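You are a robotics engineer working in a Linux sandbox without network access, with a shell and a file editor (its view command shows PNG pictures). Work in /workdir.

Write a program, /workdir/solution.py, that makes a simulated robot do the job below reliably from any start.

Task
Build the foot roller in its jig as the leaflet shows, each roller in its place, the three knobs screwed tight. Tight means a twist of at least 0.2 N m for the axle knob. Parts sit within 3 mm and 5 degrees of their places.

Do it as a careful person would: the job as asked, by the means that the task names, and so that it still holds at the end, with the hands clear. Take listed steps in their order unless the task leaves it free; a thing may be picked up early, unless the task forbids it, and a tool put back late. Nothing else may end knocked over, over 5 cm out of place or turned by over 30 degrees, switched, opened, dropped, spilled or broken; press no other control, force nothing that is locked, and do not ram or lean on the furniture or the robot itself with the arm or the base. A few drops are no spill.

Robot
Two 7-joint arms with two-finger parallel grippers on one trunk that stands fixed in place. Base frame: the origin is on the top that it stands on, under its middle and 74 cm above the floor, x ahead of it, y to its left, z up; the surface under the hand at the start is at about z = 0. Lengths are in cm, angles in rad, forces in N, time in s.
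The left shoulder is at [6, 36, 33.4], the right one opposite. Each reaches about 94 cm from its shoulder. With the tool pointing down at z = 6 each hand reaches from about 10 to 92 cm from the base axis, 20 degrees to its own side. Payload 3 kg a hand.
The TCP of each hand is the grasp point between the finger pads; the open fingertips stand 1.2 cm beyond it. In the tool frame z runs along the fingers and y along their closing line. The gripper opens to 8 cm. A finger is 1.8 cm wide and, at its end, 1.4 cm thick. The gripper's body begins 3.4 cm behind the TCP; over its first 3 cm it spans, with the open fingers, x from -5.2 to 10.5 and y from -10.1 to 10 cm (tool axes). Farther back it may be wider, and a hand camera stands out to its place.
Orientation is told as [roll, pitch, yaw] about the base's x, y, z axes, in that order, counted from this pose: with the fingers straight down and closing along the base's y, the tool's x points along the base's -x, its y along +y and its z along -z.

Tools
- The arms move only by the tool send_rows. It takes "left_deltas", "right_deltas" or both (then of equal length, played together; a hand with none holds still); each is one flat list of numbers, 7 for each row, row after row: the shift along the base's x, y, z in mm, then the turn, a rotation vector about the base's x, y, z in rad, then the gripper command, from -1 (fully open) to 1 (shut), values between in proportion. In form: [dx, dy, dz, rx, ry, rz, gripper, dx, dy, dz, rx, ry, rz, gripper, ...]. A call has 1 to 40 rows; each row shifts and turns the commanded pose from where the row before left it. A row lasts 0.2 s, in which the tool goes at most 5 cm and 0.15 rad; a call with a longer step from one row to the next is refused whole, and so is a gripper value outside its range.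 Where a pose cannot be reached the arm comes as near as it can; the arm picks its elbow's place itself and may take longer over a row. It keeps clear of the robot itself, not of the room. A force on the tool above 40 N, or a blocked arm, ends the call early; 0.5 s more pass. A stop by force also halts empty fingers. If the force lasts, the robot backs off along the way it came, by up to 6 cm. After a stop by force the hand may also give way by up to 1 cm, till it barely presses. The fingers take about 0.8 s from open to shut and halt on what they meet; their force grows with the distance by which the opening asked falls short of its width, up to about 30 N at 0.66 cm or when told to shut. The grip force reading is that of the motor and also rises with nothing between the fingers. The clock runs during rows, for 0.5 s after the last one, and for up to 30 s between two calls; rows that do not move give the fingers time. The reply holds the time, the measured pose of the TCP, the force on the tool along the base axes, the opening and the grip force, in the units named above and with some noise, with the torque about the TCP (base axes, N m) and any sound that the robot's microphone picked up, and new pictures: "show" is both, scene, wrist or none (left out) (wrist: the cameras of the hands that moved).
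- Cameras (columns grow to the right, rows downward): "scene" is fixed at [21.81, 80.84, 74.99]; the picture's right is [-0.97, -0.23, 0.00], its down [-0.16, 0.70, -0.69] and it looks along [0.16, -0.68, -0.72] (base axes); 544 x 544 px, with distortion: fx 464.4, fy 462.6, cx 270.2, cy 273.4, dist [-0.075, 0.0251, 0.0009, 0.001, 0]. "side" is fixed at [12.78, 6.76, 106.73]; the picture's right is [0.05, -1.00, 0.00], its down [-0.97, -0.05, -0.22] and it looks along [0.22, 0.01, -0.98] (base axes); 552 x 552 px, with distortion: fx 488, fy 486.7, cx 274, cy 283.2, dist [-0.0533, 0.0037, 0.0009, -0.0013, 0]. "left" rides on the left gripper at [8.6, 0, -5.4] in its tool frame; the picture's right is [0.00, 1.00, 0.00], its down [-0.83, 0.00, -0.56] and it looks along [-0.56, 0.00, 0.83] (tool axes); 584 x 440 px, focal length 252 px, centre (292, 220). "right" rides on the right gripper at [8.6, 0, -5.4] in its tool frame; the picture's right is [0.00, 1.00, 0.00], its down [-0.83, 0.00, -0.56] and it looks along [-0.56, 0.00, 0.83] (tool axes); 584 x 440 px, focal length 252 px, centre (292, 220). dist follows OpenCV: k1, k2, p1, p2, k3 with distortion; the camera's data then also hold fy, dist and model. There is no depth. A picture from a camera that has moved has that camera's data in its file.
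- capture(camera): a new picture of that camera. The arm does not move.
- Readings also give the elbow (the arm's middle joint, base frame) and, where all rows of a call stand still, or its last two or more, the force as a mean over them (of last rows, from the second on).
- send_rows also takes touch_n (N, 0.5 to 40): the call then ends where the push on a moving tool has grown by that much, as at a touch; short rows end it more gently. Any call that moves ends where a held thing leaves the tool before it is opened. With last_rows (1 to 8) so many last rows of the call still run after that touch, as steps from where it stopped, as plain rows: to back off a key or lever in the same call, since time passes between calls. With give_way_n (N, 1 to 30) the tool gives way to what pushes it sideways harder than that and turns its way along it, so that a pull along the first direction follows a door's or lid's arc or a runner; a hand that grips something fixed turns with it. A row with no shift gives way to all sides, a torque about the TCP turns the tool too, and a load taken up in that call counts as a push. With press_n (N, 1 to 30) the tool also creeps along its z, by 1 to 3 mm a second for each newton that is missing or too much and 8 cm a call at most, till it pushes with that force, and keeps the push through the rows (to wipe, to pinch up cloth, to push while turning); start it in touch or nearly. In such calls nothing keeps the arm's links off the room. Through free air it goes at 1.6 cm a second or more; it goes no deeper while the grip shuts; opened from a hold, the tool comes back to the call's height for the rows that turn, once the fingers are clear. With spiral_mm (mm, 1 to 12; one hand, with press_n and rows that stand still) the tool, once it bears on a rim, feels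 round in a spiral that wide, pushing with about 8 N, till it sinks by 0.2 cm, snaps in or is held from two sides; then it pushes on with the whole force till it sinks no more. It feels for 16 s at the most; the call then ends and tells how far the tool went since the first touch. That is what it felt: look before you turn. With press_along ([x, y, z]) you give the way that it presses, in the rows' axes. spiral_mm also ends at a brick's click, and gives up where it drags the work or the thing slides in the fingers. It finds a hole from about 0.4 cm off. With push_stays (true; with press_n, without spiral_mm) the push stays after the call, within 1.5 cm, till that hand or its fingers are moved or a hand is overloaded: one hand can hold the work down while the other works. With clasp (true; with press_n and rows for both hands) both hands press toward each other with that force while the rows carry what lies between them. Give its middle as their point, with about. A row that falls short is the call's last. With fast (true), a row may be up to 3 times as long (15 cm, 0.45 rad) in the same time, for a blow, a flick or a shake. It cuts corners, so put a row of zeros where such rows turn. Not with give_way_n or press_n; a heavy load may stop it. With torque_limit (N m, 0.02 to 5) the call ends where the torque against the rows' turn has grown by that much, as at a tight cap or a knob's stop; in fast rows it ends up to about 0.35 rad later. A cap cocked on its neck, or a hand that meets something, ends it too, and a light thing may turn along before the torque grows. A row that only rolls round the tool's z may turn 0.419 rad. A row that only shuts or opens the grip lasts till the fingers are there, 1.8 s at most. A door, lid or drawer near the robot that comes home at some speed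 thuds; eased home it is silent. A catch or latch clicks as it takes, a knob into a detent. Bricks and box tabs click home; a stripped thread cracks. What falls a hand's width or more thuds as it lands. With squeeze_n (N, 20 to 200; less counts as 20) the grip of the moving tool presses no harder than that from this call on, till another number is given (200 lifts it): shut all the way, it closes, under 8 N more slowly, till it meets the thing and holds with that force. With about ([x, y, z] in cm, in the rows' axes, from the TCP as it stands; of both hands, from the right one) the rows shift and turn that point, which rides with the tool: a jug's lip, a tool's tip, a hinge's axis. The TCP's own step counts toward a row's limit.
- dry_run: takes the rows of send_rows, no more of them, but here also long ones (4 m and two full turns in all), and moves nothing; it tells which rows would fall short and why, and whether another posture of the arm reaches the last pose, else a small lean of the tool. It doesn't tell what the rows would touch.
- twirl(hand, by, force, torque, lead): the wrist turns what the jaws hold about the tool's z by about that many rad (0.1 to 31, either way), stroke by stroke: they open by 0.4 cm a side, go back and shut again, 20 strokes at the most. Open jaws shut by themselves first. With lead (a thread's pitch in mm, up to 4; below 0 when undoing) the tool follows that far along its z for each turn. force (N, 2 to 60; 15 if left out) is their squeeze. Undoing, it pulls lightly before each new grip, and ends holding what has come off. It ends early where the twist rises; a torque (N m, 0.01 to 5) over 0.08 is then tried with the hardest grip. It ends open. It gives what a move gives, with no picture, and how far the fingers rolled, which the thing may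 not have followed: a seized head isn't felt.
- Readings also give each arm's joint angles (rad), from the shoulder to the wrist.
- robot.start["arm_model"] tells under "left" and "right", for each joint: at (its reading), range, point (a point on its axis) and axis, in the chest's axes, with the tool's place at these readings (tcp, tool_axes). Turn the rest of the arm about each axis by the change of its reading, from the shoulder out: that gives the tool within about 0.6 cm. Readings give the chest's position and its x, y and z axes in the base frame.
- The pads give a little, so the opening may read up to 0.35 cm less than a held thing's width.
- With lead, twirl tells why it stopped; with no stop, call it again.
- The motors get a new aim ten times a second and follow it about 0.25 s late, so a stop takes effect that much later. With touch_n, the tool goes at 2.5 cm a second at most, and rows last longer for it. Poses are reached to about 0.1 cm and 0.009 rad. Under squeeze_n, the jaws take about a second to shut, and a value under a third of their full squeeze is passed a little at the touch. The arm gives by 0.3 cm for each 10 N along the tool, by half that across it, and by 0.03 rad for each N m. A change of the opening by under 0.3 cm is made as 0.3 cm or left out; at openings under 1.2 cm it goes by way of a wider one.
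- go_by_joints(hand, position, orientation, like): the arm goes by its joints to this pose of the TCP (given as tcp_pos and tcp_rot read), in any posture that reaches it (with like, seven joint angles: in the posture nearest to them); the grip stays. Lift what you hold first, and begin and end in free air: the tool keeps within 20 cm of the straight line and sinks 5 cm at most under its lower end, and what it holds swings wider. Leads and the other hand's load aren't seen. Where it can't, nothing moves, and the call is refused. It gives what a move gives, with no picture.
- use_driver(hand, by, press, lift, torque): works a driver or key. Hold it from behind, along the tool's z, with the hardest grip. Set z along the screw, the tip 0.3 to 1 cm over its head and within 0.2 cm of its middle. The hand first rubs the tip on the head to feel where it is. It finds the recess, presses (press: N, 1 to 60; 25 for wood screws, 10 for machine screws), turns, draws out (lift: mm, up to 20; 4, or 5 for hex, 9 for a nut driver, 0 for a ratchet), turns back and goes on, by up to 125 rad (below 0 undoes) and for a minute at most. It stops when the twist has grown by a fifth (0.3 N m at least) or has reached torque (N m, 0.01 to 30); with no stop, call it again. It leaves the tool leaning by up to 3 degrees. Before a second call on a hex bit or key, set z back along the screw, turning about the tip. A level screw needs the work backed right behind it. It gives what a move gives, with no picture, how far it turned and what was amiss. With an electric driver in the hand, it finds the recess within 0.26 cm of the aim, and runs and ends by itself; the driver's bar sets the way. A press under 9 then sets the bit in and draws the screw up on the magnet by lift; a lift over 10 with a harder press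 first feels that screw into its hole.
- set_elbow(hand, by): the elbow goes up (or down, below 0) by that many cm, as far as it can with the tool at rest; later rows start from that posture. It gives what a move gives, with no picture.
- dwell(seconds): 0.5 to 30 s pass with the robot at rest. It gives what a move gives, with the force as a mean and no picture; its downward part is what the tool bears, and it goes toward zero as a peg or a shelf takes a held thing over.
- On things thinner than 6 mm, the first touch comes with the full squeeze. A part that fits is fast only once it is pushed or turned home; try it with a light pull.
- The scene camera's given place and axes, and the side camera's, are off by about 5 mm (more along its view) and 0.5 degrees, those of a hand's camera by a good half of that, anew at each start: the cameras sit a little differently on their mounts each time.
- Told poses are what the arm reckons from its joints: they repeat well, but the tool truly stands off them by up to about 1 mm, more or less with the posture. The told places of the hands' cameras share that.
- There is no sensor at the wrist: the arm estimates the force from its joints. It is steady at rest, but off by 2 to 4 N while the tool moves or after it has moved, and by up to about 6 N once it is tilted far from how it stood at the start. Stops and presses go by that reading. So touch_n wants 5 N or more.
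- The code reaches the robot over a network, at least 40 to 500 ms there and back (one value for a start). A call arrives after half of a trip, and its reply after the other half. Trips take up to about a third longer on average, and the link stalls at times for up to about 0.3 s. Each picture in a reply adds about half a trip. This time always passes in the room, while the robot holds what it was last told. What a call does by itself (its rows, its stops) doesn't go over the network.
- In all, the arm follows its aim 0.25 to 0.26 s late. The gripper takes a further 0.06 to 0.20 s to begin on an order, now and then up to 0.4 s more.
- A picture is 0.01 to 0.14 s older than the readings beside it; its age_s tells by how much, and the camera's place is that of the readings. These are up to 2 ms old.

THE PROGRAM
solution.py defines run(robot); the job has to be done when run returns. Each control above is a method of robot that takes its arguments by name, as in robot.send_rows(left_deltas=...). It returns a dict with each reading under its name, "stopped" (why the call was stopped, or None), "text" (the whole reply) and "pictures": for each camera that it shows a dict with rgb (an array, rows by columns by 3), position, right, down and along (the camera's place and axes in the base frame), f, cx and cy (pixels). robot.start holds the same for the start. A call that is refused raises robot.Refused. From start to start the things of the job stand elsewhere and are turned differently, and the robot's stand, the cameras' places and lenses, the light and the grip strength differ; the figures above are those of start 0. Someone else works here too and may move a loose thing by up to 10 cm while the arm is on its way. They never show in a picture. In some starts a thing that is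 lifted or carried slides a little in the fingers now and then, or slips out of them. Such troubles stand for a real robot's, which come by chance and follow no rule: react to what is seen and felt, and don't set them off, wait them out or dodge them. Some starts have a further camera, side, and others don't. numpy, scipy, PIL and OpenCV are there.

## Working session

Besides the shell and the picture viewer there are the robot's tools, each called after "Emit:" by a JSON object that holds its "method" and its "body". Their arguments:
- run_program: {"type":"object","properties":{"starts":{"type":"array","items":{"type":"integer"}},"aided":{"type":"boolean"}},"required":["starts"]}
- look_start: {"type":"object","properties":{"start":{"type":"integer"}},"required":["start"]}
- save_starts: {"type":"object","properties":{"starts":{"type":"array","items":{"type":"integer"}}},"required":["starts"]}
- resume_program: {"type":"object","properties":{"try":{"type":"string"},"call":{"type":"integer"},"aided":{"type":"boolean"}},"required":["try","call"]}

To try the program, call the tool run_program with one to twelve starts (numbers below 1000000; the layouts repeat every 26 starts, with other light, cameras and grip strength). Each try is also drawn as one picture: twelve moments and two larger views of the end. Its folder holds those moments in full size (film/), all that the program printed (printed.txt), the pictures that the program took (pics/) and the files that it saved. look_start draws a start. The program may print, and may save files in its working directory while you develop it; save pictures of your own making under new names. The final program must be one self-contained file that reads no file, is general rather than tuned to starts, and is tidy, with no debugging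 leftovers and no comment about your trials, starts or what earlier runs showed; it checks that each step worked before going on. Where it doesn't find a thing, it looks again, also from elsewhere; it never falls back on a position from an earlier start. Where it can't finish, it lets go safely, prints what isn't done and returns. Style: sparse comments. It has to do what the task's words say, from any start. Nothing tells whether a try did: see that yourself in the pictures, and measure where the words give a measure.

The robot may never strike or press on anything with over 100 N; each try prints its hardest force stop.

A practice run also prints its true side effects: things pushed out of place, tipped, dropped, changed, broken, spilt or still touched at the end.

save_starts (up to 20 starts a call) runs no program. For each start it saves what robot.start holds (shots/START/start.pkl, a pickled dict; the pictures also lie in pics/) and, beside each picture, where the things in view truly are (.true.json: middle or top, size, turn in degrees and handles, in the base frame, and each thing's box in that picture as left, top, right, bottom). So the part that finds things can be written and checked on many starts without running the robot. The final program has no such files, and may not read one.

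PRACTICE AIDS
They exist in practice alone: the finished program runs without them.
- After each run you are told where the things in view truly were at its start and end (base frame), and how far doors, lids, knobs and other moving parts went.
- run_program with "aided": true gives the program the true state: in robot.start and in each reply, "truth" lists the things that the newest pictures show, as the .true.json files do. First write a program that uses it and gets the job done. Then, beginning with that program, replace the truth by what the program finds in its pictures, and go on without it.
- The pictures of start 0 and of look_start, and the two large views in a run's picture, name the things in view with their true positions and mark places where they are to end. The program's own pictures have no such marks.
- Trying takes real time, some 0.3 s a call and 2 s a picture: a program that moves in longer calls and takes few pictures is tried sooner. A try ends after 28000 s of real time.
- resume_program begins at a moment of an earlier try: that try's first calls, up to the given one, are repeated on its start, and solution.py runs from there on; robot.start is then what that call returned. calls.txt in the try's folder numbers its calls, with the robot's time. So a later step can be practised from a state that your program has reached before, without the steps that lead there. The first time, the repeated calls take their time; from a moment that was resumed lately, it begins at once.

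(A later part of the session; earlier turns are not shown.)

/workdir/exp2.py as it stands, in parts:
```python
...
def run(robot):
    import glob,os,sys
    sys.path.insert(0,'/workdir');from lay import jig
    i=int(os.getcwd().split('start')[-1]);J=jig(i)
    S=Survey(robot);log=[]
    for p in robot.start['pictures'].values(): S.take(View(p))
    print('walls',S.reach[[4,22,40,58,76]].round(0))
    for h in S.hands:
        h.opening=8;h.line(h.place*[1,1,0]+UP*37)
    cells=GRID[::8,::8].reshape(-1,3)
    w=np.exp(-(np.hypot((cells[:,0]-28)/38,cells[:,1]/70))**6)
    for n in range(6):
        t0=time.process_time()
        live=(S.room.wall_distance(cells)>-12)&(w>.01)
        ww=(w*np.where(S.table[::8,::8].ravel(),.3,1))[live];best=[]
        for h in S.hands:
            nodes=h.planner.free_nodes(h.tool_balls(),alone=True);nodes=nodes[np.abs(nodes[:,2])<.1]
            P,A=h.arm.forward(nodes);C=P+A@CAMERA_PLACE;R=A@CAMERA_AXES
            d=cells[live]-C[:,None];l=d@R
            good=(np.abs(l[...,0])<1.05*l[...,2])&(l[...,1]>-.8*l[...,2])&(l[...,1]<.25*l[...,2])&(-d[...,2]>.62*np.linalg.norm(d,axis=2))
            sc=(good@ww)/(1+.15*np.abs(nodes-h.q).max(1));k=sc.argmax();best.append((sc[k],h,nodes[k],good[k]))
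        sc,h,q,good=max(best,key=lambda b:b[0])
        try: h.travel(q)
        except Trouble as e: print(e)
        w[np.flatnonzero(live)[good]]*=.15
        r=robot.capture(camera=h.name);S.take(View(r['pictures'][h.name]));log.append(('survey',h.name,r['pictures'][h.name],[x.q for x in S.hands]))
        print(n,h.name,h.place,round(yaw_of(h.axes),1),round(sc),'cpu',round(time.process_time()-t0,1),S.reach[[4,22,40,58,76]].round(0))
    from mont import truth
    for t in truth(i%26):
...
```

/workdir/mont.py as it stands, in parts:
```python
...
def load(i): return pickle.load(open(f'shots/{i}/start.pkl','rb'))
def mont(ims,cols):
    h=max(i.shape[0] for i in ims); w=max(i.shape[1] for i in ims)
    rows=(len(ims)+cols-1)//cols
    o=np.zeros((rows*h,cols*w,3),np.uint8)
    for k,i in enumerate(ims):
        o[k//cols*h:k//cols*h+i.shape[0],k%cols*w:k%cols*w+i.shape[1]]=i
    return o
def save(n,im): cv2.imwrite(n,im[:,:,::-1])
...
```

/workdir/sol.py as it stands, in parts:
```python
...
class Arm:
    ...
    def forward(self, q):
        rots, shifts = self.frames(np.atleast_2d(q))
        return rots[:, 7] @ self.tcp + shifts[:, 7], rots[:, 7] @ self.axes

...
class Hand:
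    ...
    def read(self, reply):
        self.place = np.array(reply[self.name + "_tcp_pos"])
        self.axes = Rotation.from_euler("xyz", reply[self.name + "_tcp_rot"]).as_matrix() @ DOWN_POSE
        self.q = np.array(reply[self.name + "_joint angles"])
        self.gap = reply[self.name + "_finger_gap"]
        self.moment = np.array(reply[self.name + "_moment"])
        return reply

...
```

Emit:
{"method": "run_program", "body": {"starts": [8,17,23]}}

```text
start 8: the program crashed; ended at 50 s after 25 calls; force stops 0; side effects: none; picture: runs/009_start8/film.png
truly, at the start (base frame, cm): axle board middle [4.3, -14.8, 7.5], turned -102.0 degrees; side board middle [29.1, 8.9, 0.8], turned 141.0 degrees; fluted roller middle [57.6, -32.0, 1.8], turned 50.0 degrees; studded roller middle [18.3, -9.2, 1.8], turned -64.0 degrees; fluted roller middle [52.0, -43.8, 1.8], turned 141.0 degrees; studded roller middle [46.1, -25.6, 1.8], turned 121.0 degrees; ridged roller middle [64.8, -38.0, 1.8], turned -126.0 degrees; studded roller middle [54.4, -20.8, 1.8], turned 74.0 degrees; fluted roller middle [44.1, -54.7, 1.8], turned -65.0 degrees; studded roller middle [47.7, -8.7, 1.8], turned -168.0 degrees; fluted roller middle [29.0, -42.8, 1.8], turned -142.0 degrees; axle knob middle [13.8, 8.7, 0.9], turned -11.0 degrees; axle knob middle [24.2, -17.3, 0.9], turned -27.0 degrees; axle knob middle [35.5, -26.8, 0.9], turned 90.0 degrees; foot roller leaflet middle [59.3, 3.9, 13.3], turned -45.0 degrees
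truly, at the end (base frame, cm): axle board middle [4.3, -14.8, 7.5], turned -102.0 degrees; side board middle [29.1, 8.9, 0.8], turned 141.0 degrees; fluted roller middle [57.6, -32.0, 1.8], turned 50.0 degrees; studded roller middle [18.3, -9.2, 1.8], turned -64.0 degrees; fluted roller middle [52.0, -43.8, 1.8], turned 141.0 degrees; studded roller middle [46.1, -25.6, 1.8], turned 121.0 degrees; ridged roller middle [64.8, -38.0, 1.8], turned -126.0 degrees; studded roller middle [54.4, -20.8, 1.8], turned 74.0 degrees; fluted roller middle [44.1, -54.7, 1.8], turned -65.0 degrees; studded roller middle [47.7, -8.7, 1.8], turned -168.0 degrees; fluted roller middle [29.0, -42.8, 1.8], turned -142.0 degrees; axle knob middle [13.8, 8.7, 0.9], turned -11.0 degrees; axle knob middle [24.2, -17.3, 0.9], turned -27.0 degrees; axle knob middle [35.5, -26.8, 0.9], turned 90.0 degrees
walls [ 92. 102.  99.  57.  50.]
0 right [ 8.24 -3.08 48.02] -0.2 175 cpu 0.8 [ 92. 102.  99.  57.  55.]
1 right [22.    5.   47.97] 0.5 55 cpu 0.7 [ 92. 102.  99.  58.  63.]
2 left [ 10.73 -31.87  48.03] 0.2 20 cpu 0.8 [ 92. 102.  99.  58.  63.]
3 right [26.31 16.18 47.99] 2.5 13 cpu 0.8 [ 92. 102.  99.  59.  64.]
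4 left [33.18 17.4  47.99] 1.1 5 cpu 0.6 [ 92. 102.  99.  59.  64.]
5 left [ 10.79 -31.88  47.92] -0.8 4 cpu 0.5 [ 92. 102.  99.  59.  64.]
Traceback (most recent call last):
  File "solution.py", line 582, in run
    for t in truth(i%26):
             ~~~~~^^^^^^
  File "/workdir/mont.py", line 13, in truth
    s=load(i);T={}
  File "/workdir/mont.py", line 2, in load
    def load(i): return pickle.load(open(f'shots/{i}/start.pkl','rb'))
                                    ~~~~^^^^^^^^^^^^^^^^^^^^^^^^^^^^^
FileNotFoundError: [Errno 2] No such file or directory: 'shots/8/start.pkl'

start 17: the program crashed; ended at 42 s after 24 calls; force stops 0; side effects: none; picture: runs/009_start17/film.png
truly, at the start (base frame, cm): axle board middle [27.1, 51.2, 7.5], turned -126.0 degrees; side board middle [42.8, 39.7, 0.8], turned 94.0 degrees; fluted roller middle [42.0, -17.5, 1.8], turned 90.0 degrees; studded roller middle [22.5, 35.2, 1.8], turned -87.0 degrees; fluted roller middle [39.9, -4.0, 1.8], turned -137.0 degrees; studded roller middle [37.6, -27.8, 1.8], turned 122.0 degrees; ridged roller middle [15.9, -19.3, 1.8], turned -172.0 degrees; studded roller middle [32.2, 0.0, 1.8], turned -100.0 degrees; fluted roller middle [11.4, 4.9, 1.8], turned 98.0 degrees; studded roller middle [25.4, 4.6, 1.8], turned -98.0 degrees; fluted roller middle [22.8, -8.4, 1.8], turned 159.0 degrees; axle knob middle [44.8, 23.7, 0.9], turned 171.0 degrees; axle knob middle [27.3, 15.4, 0.9], turned -16.0 degrees; axle knob middle [27.8, -29.0, 0.9], turned -137.0 degrees; foot roller leaflet middle [66.5, 12.1, 13.3], turned -88.0 degrees
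truly, at the end (base frame, cm): axle board middle [27.1, 51.2, 7.5], turned -126.0 degrees; side board middle [42.8, 39.7, 0.8], turned 94.0 degrees; fluted roller middle [42.0, -17.5, 1.8], turned 90.0 degrees; studded roller middle [22.5, 35.2, 1.8], turned -87.0 degrees; fluted roller middle [39.9, -4.0, 1.8], turned -137.0 degrees; studded roller middle [37.6, -27.8, 1.8], turned 122.0 degrees; ridged roller middle [15.9, -19.3, 1.8], turned -172.0 degrees; studded roller middle [32.2, 0.0, 1.8], turned -100.0 degrees; fluted roller middle [11.4, 4.9, 1.8], turned 98.0 degrees; studded roller middle [25.4, 4.6, 1.8], turned -98.0 degrees; fluted roller middle [22.8, -8.4, 1.8], turned 159.0 degrees; axle knob middle [44.8, 23.7, 0.9], turned 171.0 degrees; axle knob middle [27.3, 15.4, 0.9], turned -16.0 degrees; axle knob middle [27.8, -29.0, 0.9], turned -137.0 degrees
walls [ 52.  90.  79. 108.  85.]
0 left [40.79 -7.93 48.01] 3.1 144 cpu 0.7 [ 52.  90.  79. 108.  85.]
1 left [48.08 23.05 47.99] -2.6 45 cpu 0.6 [ 52.  90.  79. 108.  85.]
2 left [ 26.37 -16.16  47.99] -2.5 17 cpu 0.5 [ 52.  90.  79. 108.  85.]
3 right [26.35 16.23 48.06] 0.5 12 cpu 0.9 [ 52.  90.  79. 111.  85.]
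4 left [40.79 -7.89 47.98] -2.2 3 cpu 1.0 [ 52.  91.  79. 111.  85.]
5 right [30.61 27.32 48.  ] 1.5 2 cpu 0.7 [ 52.  91.  79. 111.  85.]
Traceback (most recent call last):
  File "solution.py", line 582, in run
    for t in truth(i%26):
             ~~~~~^^^^^^
  File "/workdir/mont.py", line 13, in truth
    s=load(i);T={}
  File "/workdir/mont.py", line 2, in load
    def load(i): return pickle.load(open(f'shots/{i}/start.pkl','rb'))
                                    ~~~~^^^^^^^^^^^^^^^^^^^^^^^^^^^^^
FileNotFoundError: [Errno 2] No such file or directory: 'shots/17/start.pkl'

start 23: the program crashed; ended at 47 s after 28 calls; force stops 0; side effects: none; picture: runs/009_start23/film.png
truly, at the start (base frame, cm): axle board middle [27.7, 3.6, 7.5], turned 88.0 degrees; side board middle [36.7, 4.2, 0.8], turned -94.0 degrees; fluted roller middle [24.2, -40.2, 1.8], turned -91.0 degrees; studded roller middle [11.6, -64.9, 1.8], turned -5.0 degrees; fluted roller middle [34.9, -51.2, 1.8], turned 86.0 degrees; studded roller middle [24.7, -19.8, 1.8], turned -149.0 degrees; ridged roller middle [30.7, -40.5, 1.8], turned -6.0 degrees; studded roller middle [26.5, -69.1, 1.8], turned 6.0 degrees; fluted roller middle [19.6, -47.6, 1.8], turned 58.0 degrees; studded roller middle [22.6, -31.4, 1.8], turned 66.0 degrees; fluted roller middle [38.1, -43.9, 1.8], turned 38.0 degrees; axle knob middle [51.9, -6.5, 0.9], turned 2.0 degrees; axle knob middle [47.6, -25.4, 0.9], turned 75.0 degrees; axle knob middle [16.8, -54.6, 0.9], turned 8.0 degrees; foot roller leaflet middle [63.2, -31.6, 13.3], turned -98.0 degrees
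truly, at the end (base frame, cm): axle board middle [27.7, 3.6, 7.5], turned 88.0 degrees; side board middle [36.7, 4.2, 0.8], turned -94.0 degrees; fluted roller middle [24.2, -40.2, 1.8], turned -91.0 degrees; studded roller middle [11.6, -64.9, 1.8], turned -5.0 degrees; fluted roller middle [34.9, -51.2, 1.8], turned 86.0 degrees; studded roller middle [24.7, -19.8, 1.8], turned -149.0 degrees; ridged roller middle [30.7, -40.5, 1.8], turned -6.0 degrees; studded roller middle [26.5, -69.1, 1.8], turned 6.0 degrees; fluted roller middle [19.6, -47.6, 1.8], turned 58.0 degrees; studded roller middle [22.6, -31.4, 1.8], turned 66.0 degrees; fluted roller middle [38.1, -43.9, 1.8], turned 38.0 degrees; axle knob middle [51.9, -6.5, 0.9], turned 2.0 degrees; axle knob middle [47.6, -25.4, 0.9], turned 75.0 degrees; axle knob middle [16.8, -54.6, 0.9], turned 8.0 degrees
walls [ 93. 112.  79.  85.  49.]
0 left [  9.94 -19.87  48.  ] 0.2 141 cpu 0.9 [ 93. 116.  79.  85.  49.]
1 right [40.82  7.74 48.06] -3.1 61 cpu 0.7 [ 93. 116.  79.  85.  49.]
2 right [62.15  2.42 47.97] 2.9 18 cpu 1.3 [ 93. 116.  80.  86.  49.]
3 right [33.28 -1.51 48.05] -3.1 11 cpu 0.6 [ 93. 116.  80.  86.  49.]
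4 right [ 59.41 -52.59  48.  ] 3.0 4 cpu 0.6 [ 93. 116.  80.  86.  49.]
the right arm finds no clear way
5 right [52.2 -4.4 48. ] 2.9 3 cpu 3.0 [ 93. 116.  80.  86.  49.]
Traceback (most recent call last):
  File "solution.py", line 582, in run
    for t in truth(i%26):
             ~~~~~^^^^^^
  File "/workdir/mont.py", line 13, in truth
    s=load(i);T={}
  File "/workdir/mont.py", line 2, in load
    def load(i): return pickle.load(open(f'shots/{i}/start.pkl','rb'))
                                    ~~~~^^^^^^^^^^^^^^^^^^^^^^^^^^^^^
FileNotFoundError: [Errno 2] No such file or directory: 'shots/23/start.pkl'
```

```bash
cd /workdir && sed -i "s#f'shots/#f'/workdir/shots/#g; s#f'runs/#f'/workdir/runs/#g" mont.py && python - <<'E'
s=open('exp2.py').read()
s=s.replace("nodes=nodes[np.abs(nodes[:,2])<.1]","nodes=nodes[np.abs(nodes[:,2])<.1];nodes=nodes[h.arm.forward(nodes)[0][:,1]*np.sign(h.arm.shoulder[1])>-3]")
s=s.replace("sc=(good@ww)","sc=((good*np.minimum(1,55**2/(d**2).sum(2)))@ww)")
s=s.replace("    import glob,os,sys\n","    import glob,os,sys\n    sys.stdout=open('out.txt','w',1)\n")
s=s.replace("for n in range(6)","for n in range(5)")
open('exp2.py','w').write(s)
E
cat sol.py exp2.py > solution.py
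```

```text
(no output)
```

Emit:
{"method": "run_program", "body": {"starts": [29,32,34,35,38,39,40,43,44,46,47,49]}}

```text
start 29: the program ran to its end; ended at 88 s after 42 calls; force stops 0; side effects: none; picture: runs/010_start29/film.png
truly, at the start (base frame, cm): axle board middle [16.2, 6.3, 7.5], turned 166.0 degrees; side board middle [38.0, 5.8, 0.8], turned 150.0 degrees; fluted roller middle [19.7, -46.0, 1.8], turned 53.0 degrees; studded roller middle [22.6, -18.2, 1.8], turned -3.0 degrees; fluted roller middle [11.8, -51.8, 1.8], turned -24.0 degrees; studded roller middle [41.4, -41.5, 1.8], turned 104.0 degrees; ridged roller middle [52.3, -50.0, 1.8], turned 62.0 degrees; studded roller middle [32.3, -44.5, 1.8], turned -94.0 degrees; fluted roller middle [22.7, -32.5, 1.8], turned -115.0 degrees; studded roller middle [40.9, -30.4, 1.8], turned 63.0 degrees; fluted roller middle [39.2, -51.0, 1.8], turned 163.0 degrees; axle knob middle [26.7, -24.4, 0.9], turned 145.0 degrees; axle knob middle [48.3, -18.3, 0.9], turned -100.0 degrees; axle knob middle [25.7, -10.6, 0.9], turned 3.0 degrees; foot roller leaflet middle [64.9, -22.1, 13.3], turned -86.0 degrees
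truly, at the end (base frame, cm): axle board middle [16.2, 6.3, 7.5], turned 166.0 degrees; side board middle [38.0, 5.8, 0.8], turned 150.0 degrees; fluted roller middle [19.7, -46.0, 1.8], turned 53.0 degrees; studded roller middle [22.6, -18.2, 1.8], turned -3.0 degrees; fluted roller middle [11.8, -51.8, 1.8], turned -24.0 degrees; studded roller middle [41.4, -41.5, 1.8], turned 104.0 degrees; ridged roller middle [52.3, -50.0, 1.8], turned 62.0 degrees; studded roller middle [32.3, -44.5, 1.8], turned -94.0 degrees; fluted roller middle [22.7, -32.5, 1.8], turned -115.0 degrees; studded roller middle [40.9, -30.4, 1.8], turned 63.0 degrees; fluted roller middle [39.2, -51.0, 1.8], turned 163.0 degrees; axle knob middle [26.7, -24.4, 0.9], turned 145.0 degrees; axle knob middle [48.3, -18.3, 0.9], turned -100.0 degrees; axle knob middle [25.7, -10.6, 0.9], turned 3.0 degrees; foot roller leaflet middle [64.9, -22.1, 13.3], turned -86.0 degrees

start 32: the program ran to its end; ended at 67 s after 36 calls; force stops 0; side effects: none; picture: runs/010_start32/film.png
truly, at the start (base frame, cm): axle board middle [10.3, 23.7, 7.5], turned 15.0 degrees; side board middle [32.8, 34.5, 0.8], turned -113.0 degrees; fluted roller middle [48.0, -43.1, 1.8], turned -136.0 degrees; studded roller middle [43.4, -30.5, 1.8], turned 33.0 degrees; fluted roller middle [41.6, -15.4, 1.8], turned -130.0 degrees; studded roller middle [30.4, 17.7, 1.8], turned -39.0 degrees; ridged roller middle [53.3, -18.6, 1.8], turned 142.0 degrees; studded roller middle [24.0, -33.6, 1.8], turned 43.0 degrees; fluted roller middle [34.6, -34.7, 1.8], turned -54.0 degrees; studded roller middle [29.5, -14.4, 1.8], turned 114.0 degrees; fluted roller middle [45.3, -5.5,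 1.8], turned -154.0 degrees; axle knob middle [43.4, 19.4, 0.9], turned -19.0 degrees; axle knob middle [22.5, -16.1, 0.9], turned 81.0 degrees; axle knob middle [33.8, -20.7, 0.9], turned 106.0 degrees; foot roller leaflet middle [61.4, 10.2, 13.3], turned -93.0 degrees
truly, at the end (base frame, cm): axle board middle [10.3, 23.7, 7.5], turned 15.0 degrees; side board middle [32.8, 34.5, 0.8], turned -113.0 degrees; fluted roller middle [48.0, -43.1, 1.8], turned -136.0 degrees; studded roller middle [43.4, -30.5, 1.8], turned 33.0 degrees; fluted roller middle [41.6, -15.4, 1.8], turned -130.0 degrees; studded roller middle [30.4, 17.7, 1.8], turned -39.0 degrees; ridged roller middle [53.3, -18.6, 1.8], turned 142.0 degrees; studded roller middle [24.0, -33.6, 1.8], turned 43.0 degrees; fluted roller middle [34.6, -34.7, 1.8], turned -54.0 degrees; studded roller middle [29.5, -14.4, 1.8], turned 114.0 degrees; fluted roller middle [45.3, -5.5, 1.8], turned -154.0 degrees; axle knob middle [43.4, 19.4, 0.9], turned -19.0 degrees; axle knob middle [22.5, -16.1, 0.9], turned 81.0 degrees; axle knob middle [33.8, -20.7, 0.9], turned 106.0 degrees; foot roller leaflet middle [61.4, 10.2, 13.3], turned -93.0 degrees

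start 34: the program ran to its end; ended at 75 s after 41 calls; force stops 0; side effects: none; picture: runs/010_start34/film.png
truly, at the start (base frame, cm): axle board middle [4.3, -14.8, 7.5], turned -102.0 degrees; side board middle [29.1, 8.9, 0.8], turned 141.0 degrees; fluted roller middle [57.6, -32.0, 1.8], turned 50.0 degrees; studded roller middle [18.3, -9.2, 1.8], turned -64.0 degrees; fluted roller middle [52.0, -43.8, 1.8], turned 141.0 degrees; studded roller middle [46.1, -25.6, 1.8], turned 121.0 degrees; ridged roller middle [64.8, -38.0, 1.8], turned -126.0 degrees; studded roller middle [54.4, -20.8, 1.8], turned 74.0 degrees; fluted roller middle [44.1, -54.7, 1.8], turned -65.0 degrees; studded roller middle [47.7, -8.7, 1.8], turned -168.0 degrees; fluted roller middle [29.0, -42.8, 1.8], turned -142.0 degrees; axle knob middle [13.8, 8.7, 0.9], turned -11.0 degrees; axle knob middle [24.2, -17.3, 0.9], turned -27.0 degrees; axle knob middle [35.5, -26.8, 0.9], turned 90.0 degrees; foot roller leaflet middle [59.3, 3.9, 13.3], turned -45.0 degrees
truly, at the end (base frame, cm): axle board middle [4.3, -14.8, 7.5], turned -102.0 degrees; side board middle [29.1, 8.9, 0.8], turned 141.0 degrees; fluted roller middle [57.6, -32.0, 1.8], turned 50.0 degrees; studded roller middle [18.3, -9.2, 1.8], turned -64.0 degrees; fluted roller middle [52.0, -43.8, 1.8], turned 141.0 degrees; studded roller middle [46.1, -25.6, 1.8], turned 121.0 degrees; ridged roller middle [64.8, -38.0, 1.8], turned -126.0 degrees; studded roller middle [54.4, -20.8, 1.8], turned 74.0 degrees; fluted roller middle [44.1, -54.7, 1.8], turned -65.0 degrees; studded roller middle [47.7, -8.7, 1.8], turned -168.0 degrees; fluted roller middle [29.0, -42.8, 1.8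], turned -142.0 degrees; axle knob middle [13.8, 8.7, 0.9], turned -11.0 degrees; axle knob middle [24.2, -17.3, 0.9], turned -27.0 degrees; axle knob middle [35.5, -26.8, 0.9], turned 90.0 degrees; foot roller leaflet middle [59.3, 3.9, 13.3], turned -45.0 degrees

start 35: the program ran to its end; ended at 80 s after 42 calls; force stops 0; side effects: none; picture: runs/010_start35/film.png
truly, at the start (base frame, cm): axle board middle [18.0, 6.2, 7.5], turned 5.0 degrees; side board middle [44.8, -0.2, 0.8], turned 134.0 degrees; fluted roller middle [38.7, -60.2, 1.8], turned -98.0 degrees; studded roller middle [24.9, -18.9, 1.8], turned -129.0 degrees; fluted roller middle [25.3, -64.6, 1.8], turned -96.0 degrees; studded roller middle [53.3, -58.5, 1.8], turned 70.0 degrees; ridged roller middle [25.1, -42.5, 1.8], turned 131.0 degrees; studded roller middle [48.1, -48.0, 1.8], turned 149.0 degrees; fluted roller middle [2.5, -49.7, 1.8], turned 74.0 degrees; studded roller middle [49.8, -25.7, 1.8], turned -56.0 degrees; fluted roller middle [39.0, -42.3, 1.8], turned -120.0 degrees; axle knob middle [18.5, -46.3, 0.9], turned -157.0 degrees; axle knob middle [26.2, -50.6, 0.9], turned -163.0 degrees; axle knob middle [36.6, -51.5, 0.9], turned -173.0 degrees; foot roller leaflet middle [65.5, -30.9, 13.3], turned -87.0 degrees
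truly, at the end (base frame, cm): axle board middle [18.0, 6.2, 7.5], turned 5.0 degrees; side board middle [44.8, -0.2, 0.8], turned 134.0 degrees; fluted roller middle [38.7, -60.2, 1.8], turned -98.0 degrees; studded roller middle [24.9, -18.9, 1.8], turned -129.0 degrees; fluted roller middle [25.3, -64.6, 1.8], turned -96.0 degrees; studded roller middle [53.3, -58.5, 1.8], turned 70.0 degrees; ridged roller middle [25.1, -42.5, 1.8], turned 131.0 degrees; studded roller middle [48.1, -48.0, 1.8], turned 149.0 degrees; fluted roller middle [2.5, -49.7, 1.8], turned 74.0 degrees; studded roller middle [49.8, -25.7, 1.8], turned -56.0 degrees; fluted roller middle [39.0, -42.3, 1.8], turned -120.0 degrees; axle knob middle [18.5, -46.3, 0.9], turned -157.0 degrees; axle knob middle [26.2, -50.6, 0.9], turned -163.0 degrees; axle knob middle [36.6, -51.5, 0.9], turned -173.0 degrees; foot roller leaflet middle [65.5, -30.9, 13.3], turned -87.0 degrees

start 38: the program ran to its end; ended at 88 s after 45 calls; force stops 0; side effects: none; picture: runs/010_start38/film.png
truly, at the start (base frame, cm): axle board middle [25.5, 35.8, 7.5], turned 117.0 degrees; side board middle [21.0, 54.9, 0.8], turned -165.0 degrees; fluted roller middle [6.5, -11.4, 1.8], turned 152.0 degrees; studded roller middle [21.6, 7.4, 1.8], turned -7.0 degrees; fluted roller middle [46.3, -11.6, 1.8], turned -18.0 degrees; studded roller middle [30.8, 1.5, 1.8], turned -32.0 degrees; ridged roller middle [22.4, -12.1, 1.8], turned 23.0 degrees; studded roller middle [38.5, -3.1, 1.8], turned 24.0 degrees; fluted roller middle [35.3, -13.0, 1.8], turned 175.0 degrees; studded roller middle [22.4, 18.2, 1.8], turned -98.0 degrees; fluted roller middle [47.6, 1.9, 1.8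], turned -95.0 degrees; axle knob middle [48.1, 18.5, 0.9], turned -70.0 degrees; axle knob middle [15.3, 24.2, 0.9], turned -71.0 degrees; axle knob middle [10.0, 7.7, 0.9], turned -106.0 degrees; foot roller leaflet middle [66.1, 18.5, 13.3], turned -88.0 degrees
truly, at the end (base frame, cm): axle board middle [25.5, 35.8, 7.5], turned 117.0 degrees; side board middle [21.0, 54.9, 0.8], turned -165.0 degrees; fluted roller middle [6.5, -11.4, 1.8], turned 152.0 degrees; studded roller middle [21.6, 7.4, 1.8], turned -7.0 degrees; fluted roller middle [46.3, -11.6, 1.8], turned -18.0 degrees; studded roller middle [30.8, 1.5, 1.8], turned -32.0 degrees; ridged roller middle [22.4, -12.1, 1.8], turned 23.0 degrees; studded roller middle [38.5, -3.1, 1.8], turned 24.0 degrees; fluted roller middle [35.3, -13.0, 1.8], turned 175.0 degrees; studded roller middle [22.4, 18.2, 1.8], turned -98.0 degrees; fluted roller middle [47.6, 1.9, 1.8], turned -95.0 degrees; axle knob middle [48.1, 18.5, 0.9], turned -70.0 degrees; axle knob middle [15.3, 24.2, 0.9], turned -71.0 degrees; axle knob middle [10.0, 7.7, 0.9], turned -106.0 degrees; foot roller leaflet middle [66.1, 18.5, 13.3], turned -88.0 degrees

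start 39: the program ran to its end; ended at 64 s after 37 calls; force stops 0; side effects: none; picture: runs/010_start39/film.png
truly, at the start (base frame, cm): axle board middle [49.5, 13.0, 7.5], turned -81.0 degrees; side board middle [33.4, 31.8, 0.8], turned -81.0 degrees; fluted roller middle [50.4, -45.3, 1.8], turned 68.0 degrees; studded roller middle [30.6, -24.6, 1.8], turned 143.0 degrees; fluted roller middle [48.3, -20.0, 1.8], turned 30.0 degrees; studded roller middle [24.2, -16.8, 1.8], turned 125.0 degrees; ridged roller middle [42.5, -44.7, 1.8], turned -142.0 degrees; studded roller middle [25.1, -32.7, 1.8], turned -65.0 degrees; fluted roller middle [22.3, -3.8, 1.8], turned -20.0 degrees; studded roller middle [56.1, -24.0, 1.8], turned -81.0 degrees; fluted roller middle [8.8, -6.9, 1.8], turned -68.0 degrees; axle knob middle [24.3, 7.8, 0.9], turned -60.0 degrees; axle knob middle [41.0, 17.3, 0.9], turned 179.0 degrees; axle knob middle [41.2, -19.7, 0.9], turned 38.0 degrees; foot roller leaflet middle [66.1, 8.4, 13.3], turned -90.0 degrees
truly, at the end (base frame, cm): axle board middle [49.5, 13.0, 7.5], turned -81.0 degrees; side board middle [33.4, 31.8, 0.8], turned -81.0 degrees; fluted roller middle [50.4, -45.3, 1.8], turned 68.0 degrees; studded roller middle [30.6, -24.6, 1.8], turned 143.0 degrees; fluted roller middle [48.3, -20.0, 1.8], turned 30.0 degrees; studded roller middle [24.2, -16.8, 1.8], turned 125.0 degrees; ridged roller middle [42.5, -44.7, 1.8], turned -142.0 degrees; studded roller middle [25.1, -32.7, 1.8], turned -65.0 degrees; fluted roller middle [22.3, -3.8, 1.8], turned -20.0 degrees; studded roller middle [56.1, -24.0, 1.8], turned -81.0 degrees; fluted roller middle [8.8, -6.9, 1.8], turned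 -68.0 degrees; axle knob middle [24.3, 7.8, 0.9], turned -60.0 degrees; axle knob middle [41.0, 17.3, 0.9], turned 179.0 degrees; axle knob middle [41.2, -19.7, 0.9], turned 38.0 degrees; foot roller leaflet middle [66.1, 8.4, 13.3], turned -90.0 degrees

start 40: the program ran to its end; ended at 85 s after 45 calls; force stops 0; side effects: none; picture: runs/010_start40/film.png
truly, at the start (base frame, cm): axle board middle [28.2, 36.0, 7.5], turned -88.0 degrees; side board middle [48.1, 33.1, 0.8], turned 27.0 degrees; fluted roller middle [38.8, -35.4, 1.8], turned 101.0 degrees; studded roller middle [37.2, -26.2, 1.8], turned -52.0 degrees; fluted roller middle [22.7, -38.3, 1.8], turned -4.0 degrees; studded roller middle [23.2, 10.4, 1.8], turned -5.0 degrees; ridged roller middle [29.0, -19.1, 1.8], turned 141.0 degrees; studded roller middle [29.2, -5.7, 1.8], turned 1.0 degrees; fluted roller middle [20.4, -18.5, 1.8], turned -98.0 degrees; studded roller middle [19.3, -27.3, 1.8], turned 16.0 degrees; fluted roller middle [28.6, -30.3, 1.8], turned -66.0 degrees; axle knob middle [21.5, 22.8, 0.9], turned -154.0 degrees; axle knob middle [14.0, 10.5, 0.9], turned -98.0 degrees; axle knob middle [18.3, -4.0, 0.9], turned 103.0 degrees; foot roller leaflet middle [55.0, 0.6, 13.3], turned -88.0 degrees
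truly, at the end (base frame, cm): axle board middle [28.2, 36.0, 7.5], turned -88.0 degrees; side board middle [48.1, 33.1, 0.8], turned 27.0 degrees; fluted roller middle [38.8, -35.4, 1.8], turned 101.0 degrees; studded roller middle [37.2, -26.2, 1.8], turned -52.0 degrees; fluted roller middle [22.7, -38.3, 1.8], turned -4.0 degrees; studded roller middle [23.2, 10.4, 1.8], turned -5.0 degrees; ridged roller middle [29.0, -19.1, 1.8], turned 141.0 degrees; studded roller middle [29.2, -5.7, 1.8], turned 1.0 degrees; fluted roller middle [20.4, -18.5, 1.8], turned -98.0 degrees; studded roller middle [19.3, -27.3, 1.8], turned 16.0 degrees; fluted roller middle [28.6, -30.3, 1.8], turned -66.0 degrees; axle knob middle [21.5, 22.8, 0.9], turned -154.0 degrees; axle knob middle [14.0, 10.5, 0.9], turned -98.0 degrees; axle knob middle [18.3, -4.0, 0.9], turned 103.0 degrees; foot roller leaflet middle [55.0, 0.6, 13.3], turned -88.0 degrees

start 43: the program ran to its end; ended at 95 s after 45 calls; force stops 0; side effects: none; picture: runs/010_start43/film.png
truly, at the start (base frame, cm): axle board middle [27.1, 51.2, 7.5], turned -126.0 degrees; side board middle [42.8, 39.7, 0.8], turned 94.0 degrees; fluted roller middle [42.0, -17.5, 1.8], turned 90.0 degrees; studded roller middle [22.5, 35.2, 1.8], turned -87.0 degrees; fluted roller middle [39.9, -4.0, 1.8], turned -137.0 degrees; studded roller middle [37.6, -27.8, 1.8], turned 122.0 degrees; ridged roller middle [15.9, -19.3, 1.8], turned -172.0 degrees; studded roller middle [32.2, 0.0, 1.8], turned -100.0 degrees; fluted roller middle [11.4, 4.9, 1.8], turned 98.0 degrees; studded roller middle [25.4, 4.6, 1.8], turned -98.0 degrees; fluted roller middle [22.8, -8.4, 1.8], turned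 159.0 degrees; axle knob middle [44.8, 23.7, 0.9], turned 171.0 degrees; axle knob middle [27.3, 15.4, 0.9], turned -16.0 degrees; axle knob middle [27.8, -29.0, 0.9], turned -137.0 degrees; foot roller leaflet middle [66.5, 12.1, 13.3], turned -88.0 degrees
truly, at the end (base frame, cm): axle board middle [27.1, 51.2, 7.5], turned -126.0 degrees; side board middle [42.8, 39.7, 0.8], turned 94.0 degrees; fluted roller middle [42.0, -17.5, 1.8], turned 90.0 degrees; studded roller middle [22.5, 35.2, 1.8], turned -87.0 degrees; fluted roller middle [39.9, -4.0, 1.8], turned -137.0 degrees; studded roller middle [37.6, -27.8, 1.8], turned 122.0 degrees; ridged roller middle [15.9, -19.3, 1.8], turned -172.0 degrees; studded roller middle [32.2, 0.0, 1.8], turned -100.0 degrees; fluted roller middle [11.4, 4.9, 1.8], turned 98.0 degrees; studded roller middle [25.4, 4.6, 1.8], turned -98.0 degrees; fluted roller middle [22.8, -8.4, 1.8], turned 159.0 degrees; axle knob middle [44.8, 23.7, 0.9], turned 171.0 degrees; axle knob middle [27.3, 15.4, 0.9], turned -16.0 degrees; axle knob middle [27.8, -29.0, 0.9], turned -137.0 degrees; foot roller leaflet middle [66.5, 12.1, 13.3], turned -88.0 degrees

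start 44: the program ran to its end; ended at 72 s after 38 calls; force stops 0; side effects: none; picture: runs/010_start44/film.png
truly, at the start (base frame, cm): axle board middle [27.5, 34.4, 7.5], turned -94.0 degrees; side board middle [47.4, 14.3, 0.8], turned -81.0 degrees; fluted roller middle [25.4, -0.2, 1.8], turned 0.0 degrees; studded roller middle [32.6, -20.3, 1.8], turned -102.0 degrees; fluted roller middle [30.9, -34.4, 1.8], turned 176.0 degrees; studded roller middle [46.5, -25.4, 1.8], turned -129.0 degrees; ridged roller middle [16.1, -23.4, 1.8], turned -70.0 degrees; studded roller middle [48.3, -5.4, 1.8], turned 145.0 degrees; fluted roller middle [17.4, 3.0, 1.8], turned -177.0 degrees; studded roller middle [41.3, -18.5, 1.8], turned -89.0 degrees; fluted roller middle [24.3, -14.4, 1.8], turned -80.0 degrees; axle knob middle [23.0, 17.3, 0.9], turned 11.0 degrees; axle knob middle [16.0, -15.4, 0.9], turned 44.0 degrees; axle knob middle [40.0, 27.0, 0.9], turned 135.0 degrees; foot roller leaflet middle [65.3, 9.1, 13.3], turned -93.0 degrees
truly, at the end (base frame, cm): axle board middle [27.5, 34.4, 7.5], turned -94.0 degrees; side board middle [47.4, 14.3, 0.8], turned -81.0 degrees; fluted roller middle [25.4, -0.2, 1.8], turned 0.0 degrees; studded roller middle [32.6, -20.3, 1.8], turned -102.0 degrees; fluted roller middle [30.9, -34.4, 1.8], turned 176.0 degrees; studded roller middle [46.5, -25.4, 1.8], turned -129.0 degrees; ridged roller middle [16.1, -23.4, 1.8], turned -70.0 degrees; studded roller middle [48.3, -5.4, 1.8], turned 145.0 degrees; fluted roller middle [17.4, 3.0, 1.8], turned -177.0 degrees; studded roller middle [41.3, -18.5, 1.8], turned -89.0 degrees; fluted roller middle [24.3, -14.4, 1.8],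 turned -80.0 degrees; axle knob middle [23.0, 17.3, 0.9], turned 11.0 degrees; axle knob middle [16.0, -15.4, 0.9], turned 44.0 degrees; axle knob middle [40.0, 27.0, 0.9], turned 135.0 degrees; foot roller leaflet middle [65.3, 9.1, 13.3], turned -93.0 degrees

start 46: the program ran to its end; ended at 79 s after 44 calls; force stops 0; side effects: none; picture: runs/010_start46/film.png
truly, at the start (base frame, cm): axle board middle [27.3, 41.9, 7.5], turned -71.0 degrees; side board middle [46.8, 43.9, 0.8], turned -54.0 degrees; fluted roller middle [32.1, -3.4, 1.8], turned -85.0 degrees; studded roller middle [21.7, -15.6, 1.8], turned 155.0 degrees; fluted roller middle [30.4, -12.0, 1.8], turned -4.0 degrees; studded roller middle [12.6, -18.9, 1.8], turned 101.0 degrees; ridged roller middle [22.0, -6.7, 1.8], turned 99.0 degrees; studded roller middle [40.5, -25.3, 1.8], turned 140.0 degrees; fluted roller middle [25.3, 10.1, 1.8], turned 93.0 degrees; studded roller middle [40.4, -15.5, 1.8], turned 133.0 degrees; fluted roller middle [42.4, -5.1, 1.8], turned -173.0 degrees; axle knob middle [17.4, 14.4, 0.9], turned -60.0 degrees; axle knob middle [22.5, 15.7, 0.9], turned -169.0 degrees; axle knob middle [44.1, 23.2, 0.9], turned 16.0 degrees; foot roller leaflet middle [58.4, 6.0, 13.3], turned -90.0 degrees
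truly, at the end (base frame, cm): axle board middle [27.3, 41.9, 7.5], turned -71.0 degrees; side board middle [46.8, 43.9, 0.8], turned -54.0 degrees; fluted roller middle [32.1, -3.4, 1.8], turned -85.0 degrees; studded roller middle [21.7, -15.6, 1.8], turned 155.0 degrees; fluted roller middle [30.4, -12.0, 1.8], turned -4.0 degrees; studded roller middle [12.6, -18.9, 1.8], turned 101.0 degrees; ridged roller middle [22.0, -6.7, 1.8], turned 99.0 degrees; studded roller middle [40.5, -25.3, 1.8], turned 140.0 degrees; fluted roller middle [25.3, 10.1, 1.8], turned 93.0 degrees; studded roller middle [40.4, -15.5, 1.8], turned 133.0 degrees; fluted roller middle [42.4, -5.1, 1.8], turned -173.0 degrees; axle knob middle [17.4, 14.4, 0.9], turned -60.0 degrees; axle knob middle [22.5, 15.7, 0.9], turned -169.0 degrees; axle knob middle [44.1, 23.2, 0.9], turned 16.0 degrees; foot roller leaflet middle [58.4, 6.0, 13.3], turned -90.0 degrees

start 47: the program ran to its end; ended at 69 s after 37 calls; force stops 0; side effects: none; picture: runs/010_start47/film.png
truly, at the start (base frame, cm): axle board middle [17.0, 14.6, 7.5], turned 4.0 degrees; side board middle [42.4, 20.7, 0.8], turned -87.0 degrees; fluted roller middle [46.9, -36.4, 1.8], turned 43.0 degrees; studded roller middle [7.6, -10.3, 1.8], turned -162.0 degrees; fluted roller middle [21.3, -18.8, 1.8], turned -18.0 degrees; studded roller middle [29.9, -22.0, 1.8], turned -93.0 degrees; ridged roller middle [14.3, -19.1, 1.8], turned 172.0 degrees; studded roller middle [20.9, -29.7, 1.8], turned -141.0 degrees; fluted roller middle [33.8, -31.5, 1.8], turned 41.0 degrees; studded roller middle [22.8, 5.5, 1.8], turned -153.0 degrees; fluted roller middle [24.1, -52.4, 1.8], turned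 55.0 degrees; axle knob middle [26.3, -4.7, 0.9], turned -45.0 degrees; axle knob middle [45.5, -22.1, 0.9], turned -77.0 degrees; axle knob middle [24.0, -37.4, 0.9], turned -8.0 degrees; foot roller leaflet middle [62.0, -9.0, 13.3], turned -90.0 degrees
truly, at the end (base frame, cm): axle board middle [17.0, 14.6, 7.5], turned 4.0 degrees; side board middle [42.4, 20.7, 0.8], turned -87.0 degrees; fluted roller middle [46.9, -36.4, 1.8], turned 43.0 degrees; studded roller middle [7.6, -10.3, 1.8], turned -162.0 degrees; fluted roller middle [21.3, -18.8, 1.8], turned -18.0 degrees; studded roller middle [29.9, -22.0, 1.8], turned -93.0 degrees; ridged roller middle [14.3, -19.1, 1.8], turned 172.0 degrees; studded roller middle [20.9, -29.7, 1.8], turned -141.0 degrees; fluted roller middle [33.8, -31.5, 1.8], turned 41.0 degrees; studded roller middle [22.8, 5.5, 1.8], turned -153.0 degrees; fluted roller middle [24.1, -52.4, 1.8], turned 55.0 degrees; axle knob middle [26.3, -4.7, 0.9], turned -45.0 degrees; axle knob middle [45.5, -22.1, 0.9], turned -77.0 degrees; axle knob middle [24.0, -37.4, 0.9], turned -8.0 degrees; foot roller leaflet middle [62.0, -9.0, 13.3], turned -90.0 degrees

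start 49: the program ran to its end; ended at 84 s after 42 calls; force stops 0; side effects: none; picture: runs/010_start49/film.png
truly, at the start (base frame, cm): axle board middle [27.7, 3.6, 7.5], turned 88.0 degrees; side board middle [36.7, 4.2, 0.8], turned -94.0 degrees; fluted roller middle [24.2, -40.2, 1.8], turned -91.0 degrees; studded roller middle [11.6, -64.9, 1.8], turned -5.0 degrees; fluted roller middle [34.9, -51.2, 1.8], turned 86.0 degrees; studded roller middle [24.7, -19.8, 1.8], turned -149.0 degrees; ridged roller middle [30.7, -40.5, 1.8], turned -6.0 degrees; studded roller middle [26.5, -69.1, 1.8], turned 6.0 degrees; fluted roller middle [19.6, -47.6, 1.8], turned 58.0 degrees; studded roller middle [22.6, -31.4, 1.8], turned 66.0 degrees; fluted roller middle [38.1, -43.9, 1.8], turned 38.0 degrees; axle knob middle [51.9, -6.5, 0.9], turned 2.0 degrees; axle knob middle [47.6, -25.4, 0.9], turned 75.0 degrees; axle knob middle [16.8, -54.6, 0.9], turned 8.0 degrees; foot roller leaflet middle [63.2, -31.6, 13.3], turned -98.0 degrees
truly, at the end (base frame, cm): axle board middle [27.7, 3.6, 7.5], turned 88.0 degrees; side board middle [36.7, 4.2, 0.8], turned -94.0 degrees; fluted roller middle [24.2, -40.2, 1.8], turned -91.0 degrees; studded roller middle [11.6, -64.9, 1.8], turned -5.0 degrees; fluted roller middle [34.9, -51.2, 1.8], turned 86.0 degrees; studded roller middle [24.7, -19.8, 1.8], turned -149.0 degrees; ridged roller middle [30.7, -40.5, 1.8], turned -6.0 degrees; studded roller middle [26.5, -69.1, 1.8], turned 6.0 degrees; fluted roller middle [19.6, -47.6, 1.8], turned 58.0 degrees; studded roller middle [22.6, -31.4, 1.8], turned 66.0 degrees; fluted roller middle [38.1, -43.9, 1.8], turned 38.0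 degrees; axle knob middle [51.9, -6.5, 0.9], turned 2.0 degrees; axle knob middle [47.6, -25.4, 0.9], turned 75.0 degrees; axle knob middle [16.8, -54.6, 0.9], turned 8.0 degrees; foot roller leaflet middle [63.2, -31.6, 13.3], turned -98.0 degrees
```

```bash
cd /workdir; grep -v '^[0-9w]' runs/010*/out.txt
```

```text
runs/010_start32/out.txt:no view left 0
runs/010_start32/out.txt:no view right 2
runs/010_start32/out.txt:no view right 2
runs/010_start39/out.txt:no view left 0
runs/010_start39/out.txt:no view right 2
runs/010_start39/out.txt:no view right 2
runs/010_start40/out.txt:no view left 0
runs/010_start40/out.txt:the left arm finds no clear way
runs/010_start40/out.txt:the left arm finds no clear way
runs/010_start40/out.txt:no view right 2
runs/010_start40/out.txt:no view right 2
runs/010_start44/out.txt:no view right 2
runs/010_start47/out.txt:no view left 0
runs/010_start47/out.txt:no view right 2
```

```bash
cd /workdir && python - <<'E'
from mont import *
ims=[]
for r in (35,40,44,38):
    st,log=pickle.load(open(f'runs/010_start{r}/log.pkl','rb'))
    for k in (0,1,2,5): ims.append(cv2.resize(log[k][2]['rgb'],None,fx=.8,fy=.8,interpolation=cv2.INTER_AREA))
save('v/a.png',mont(ims,4))
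E
cat runs/010_start40/out.txt
```

```text
walls [ 63.  98.  79. 103.  72.]
0 left [17.91  5.28 47.98] -0.5 103 cpu 0.5 [ 63.  98.  79. 103.  72.]
1 left [37.52 45.8  36.98] 2.0 38 cpu 0.6 [ 63.  98.  79. 108.  75.]
2 right [ 38.95 -35.98  36.96] -0.7 24 cpu 0.6 [ 63.  99.  79. 108.  75.]
3 right [17.92 -5.27 36.95] 1.5 20 cpu 0.5 [ 63.  99.  79. 108.  75.]
4 right [ 26.51 -10.21  47.99] -3.1 7 cpu 0.7 [ 63.  99.  79. 108.  75.]
no view left 0
the left arm finds no clear way
the left arm finds no clear way
no view right 2
no view right 2
```

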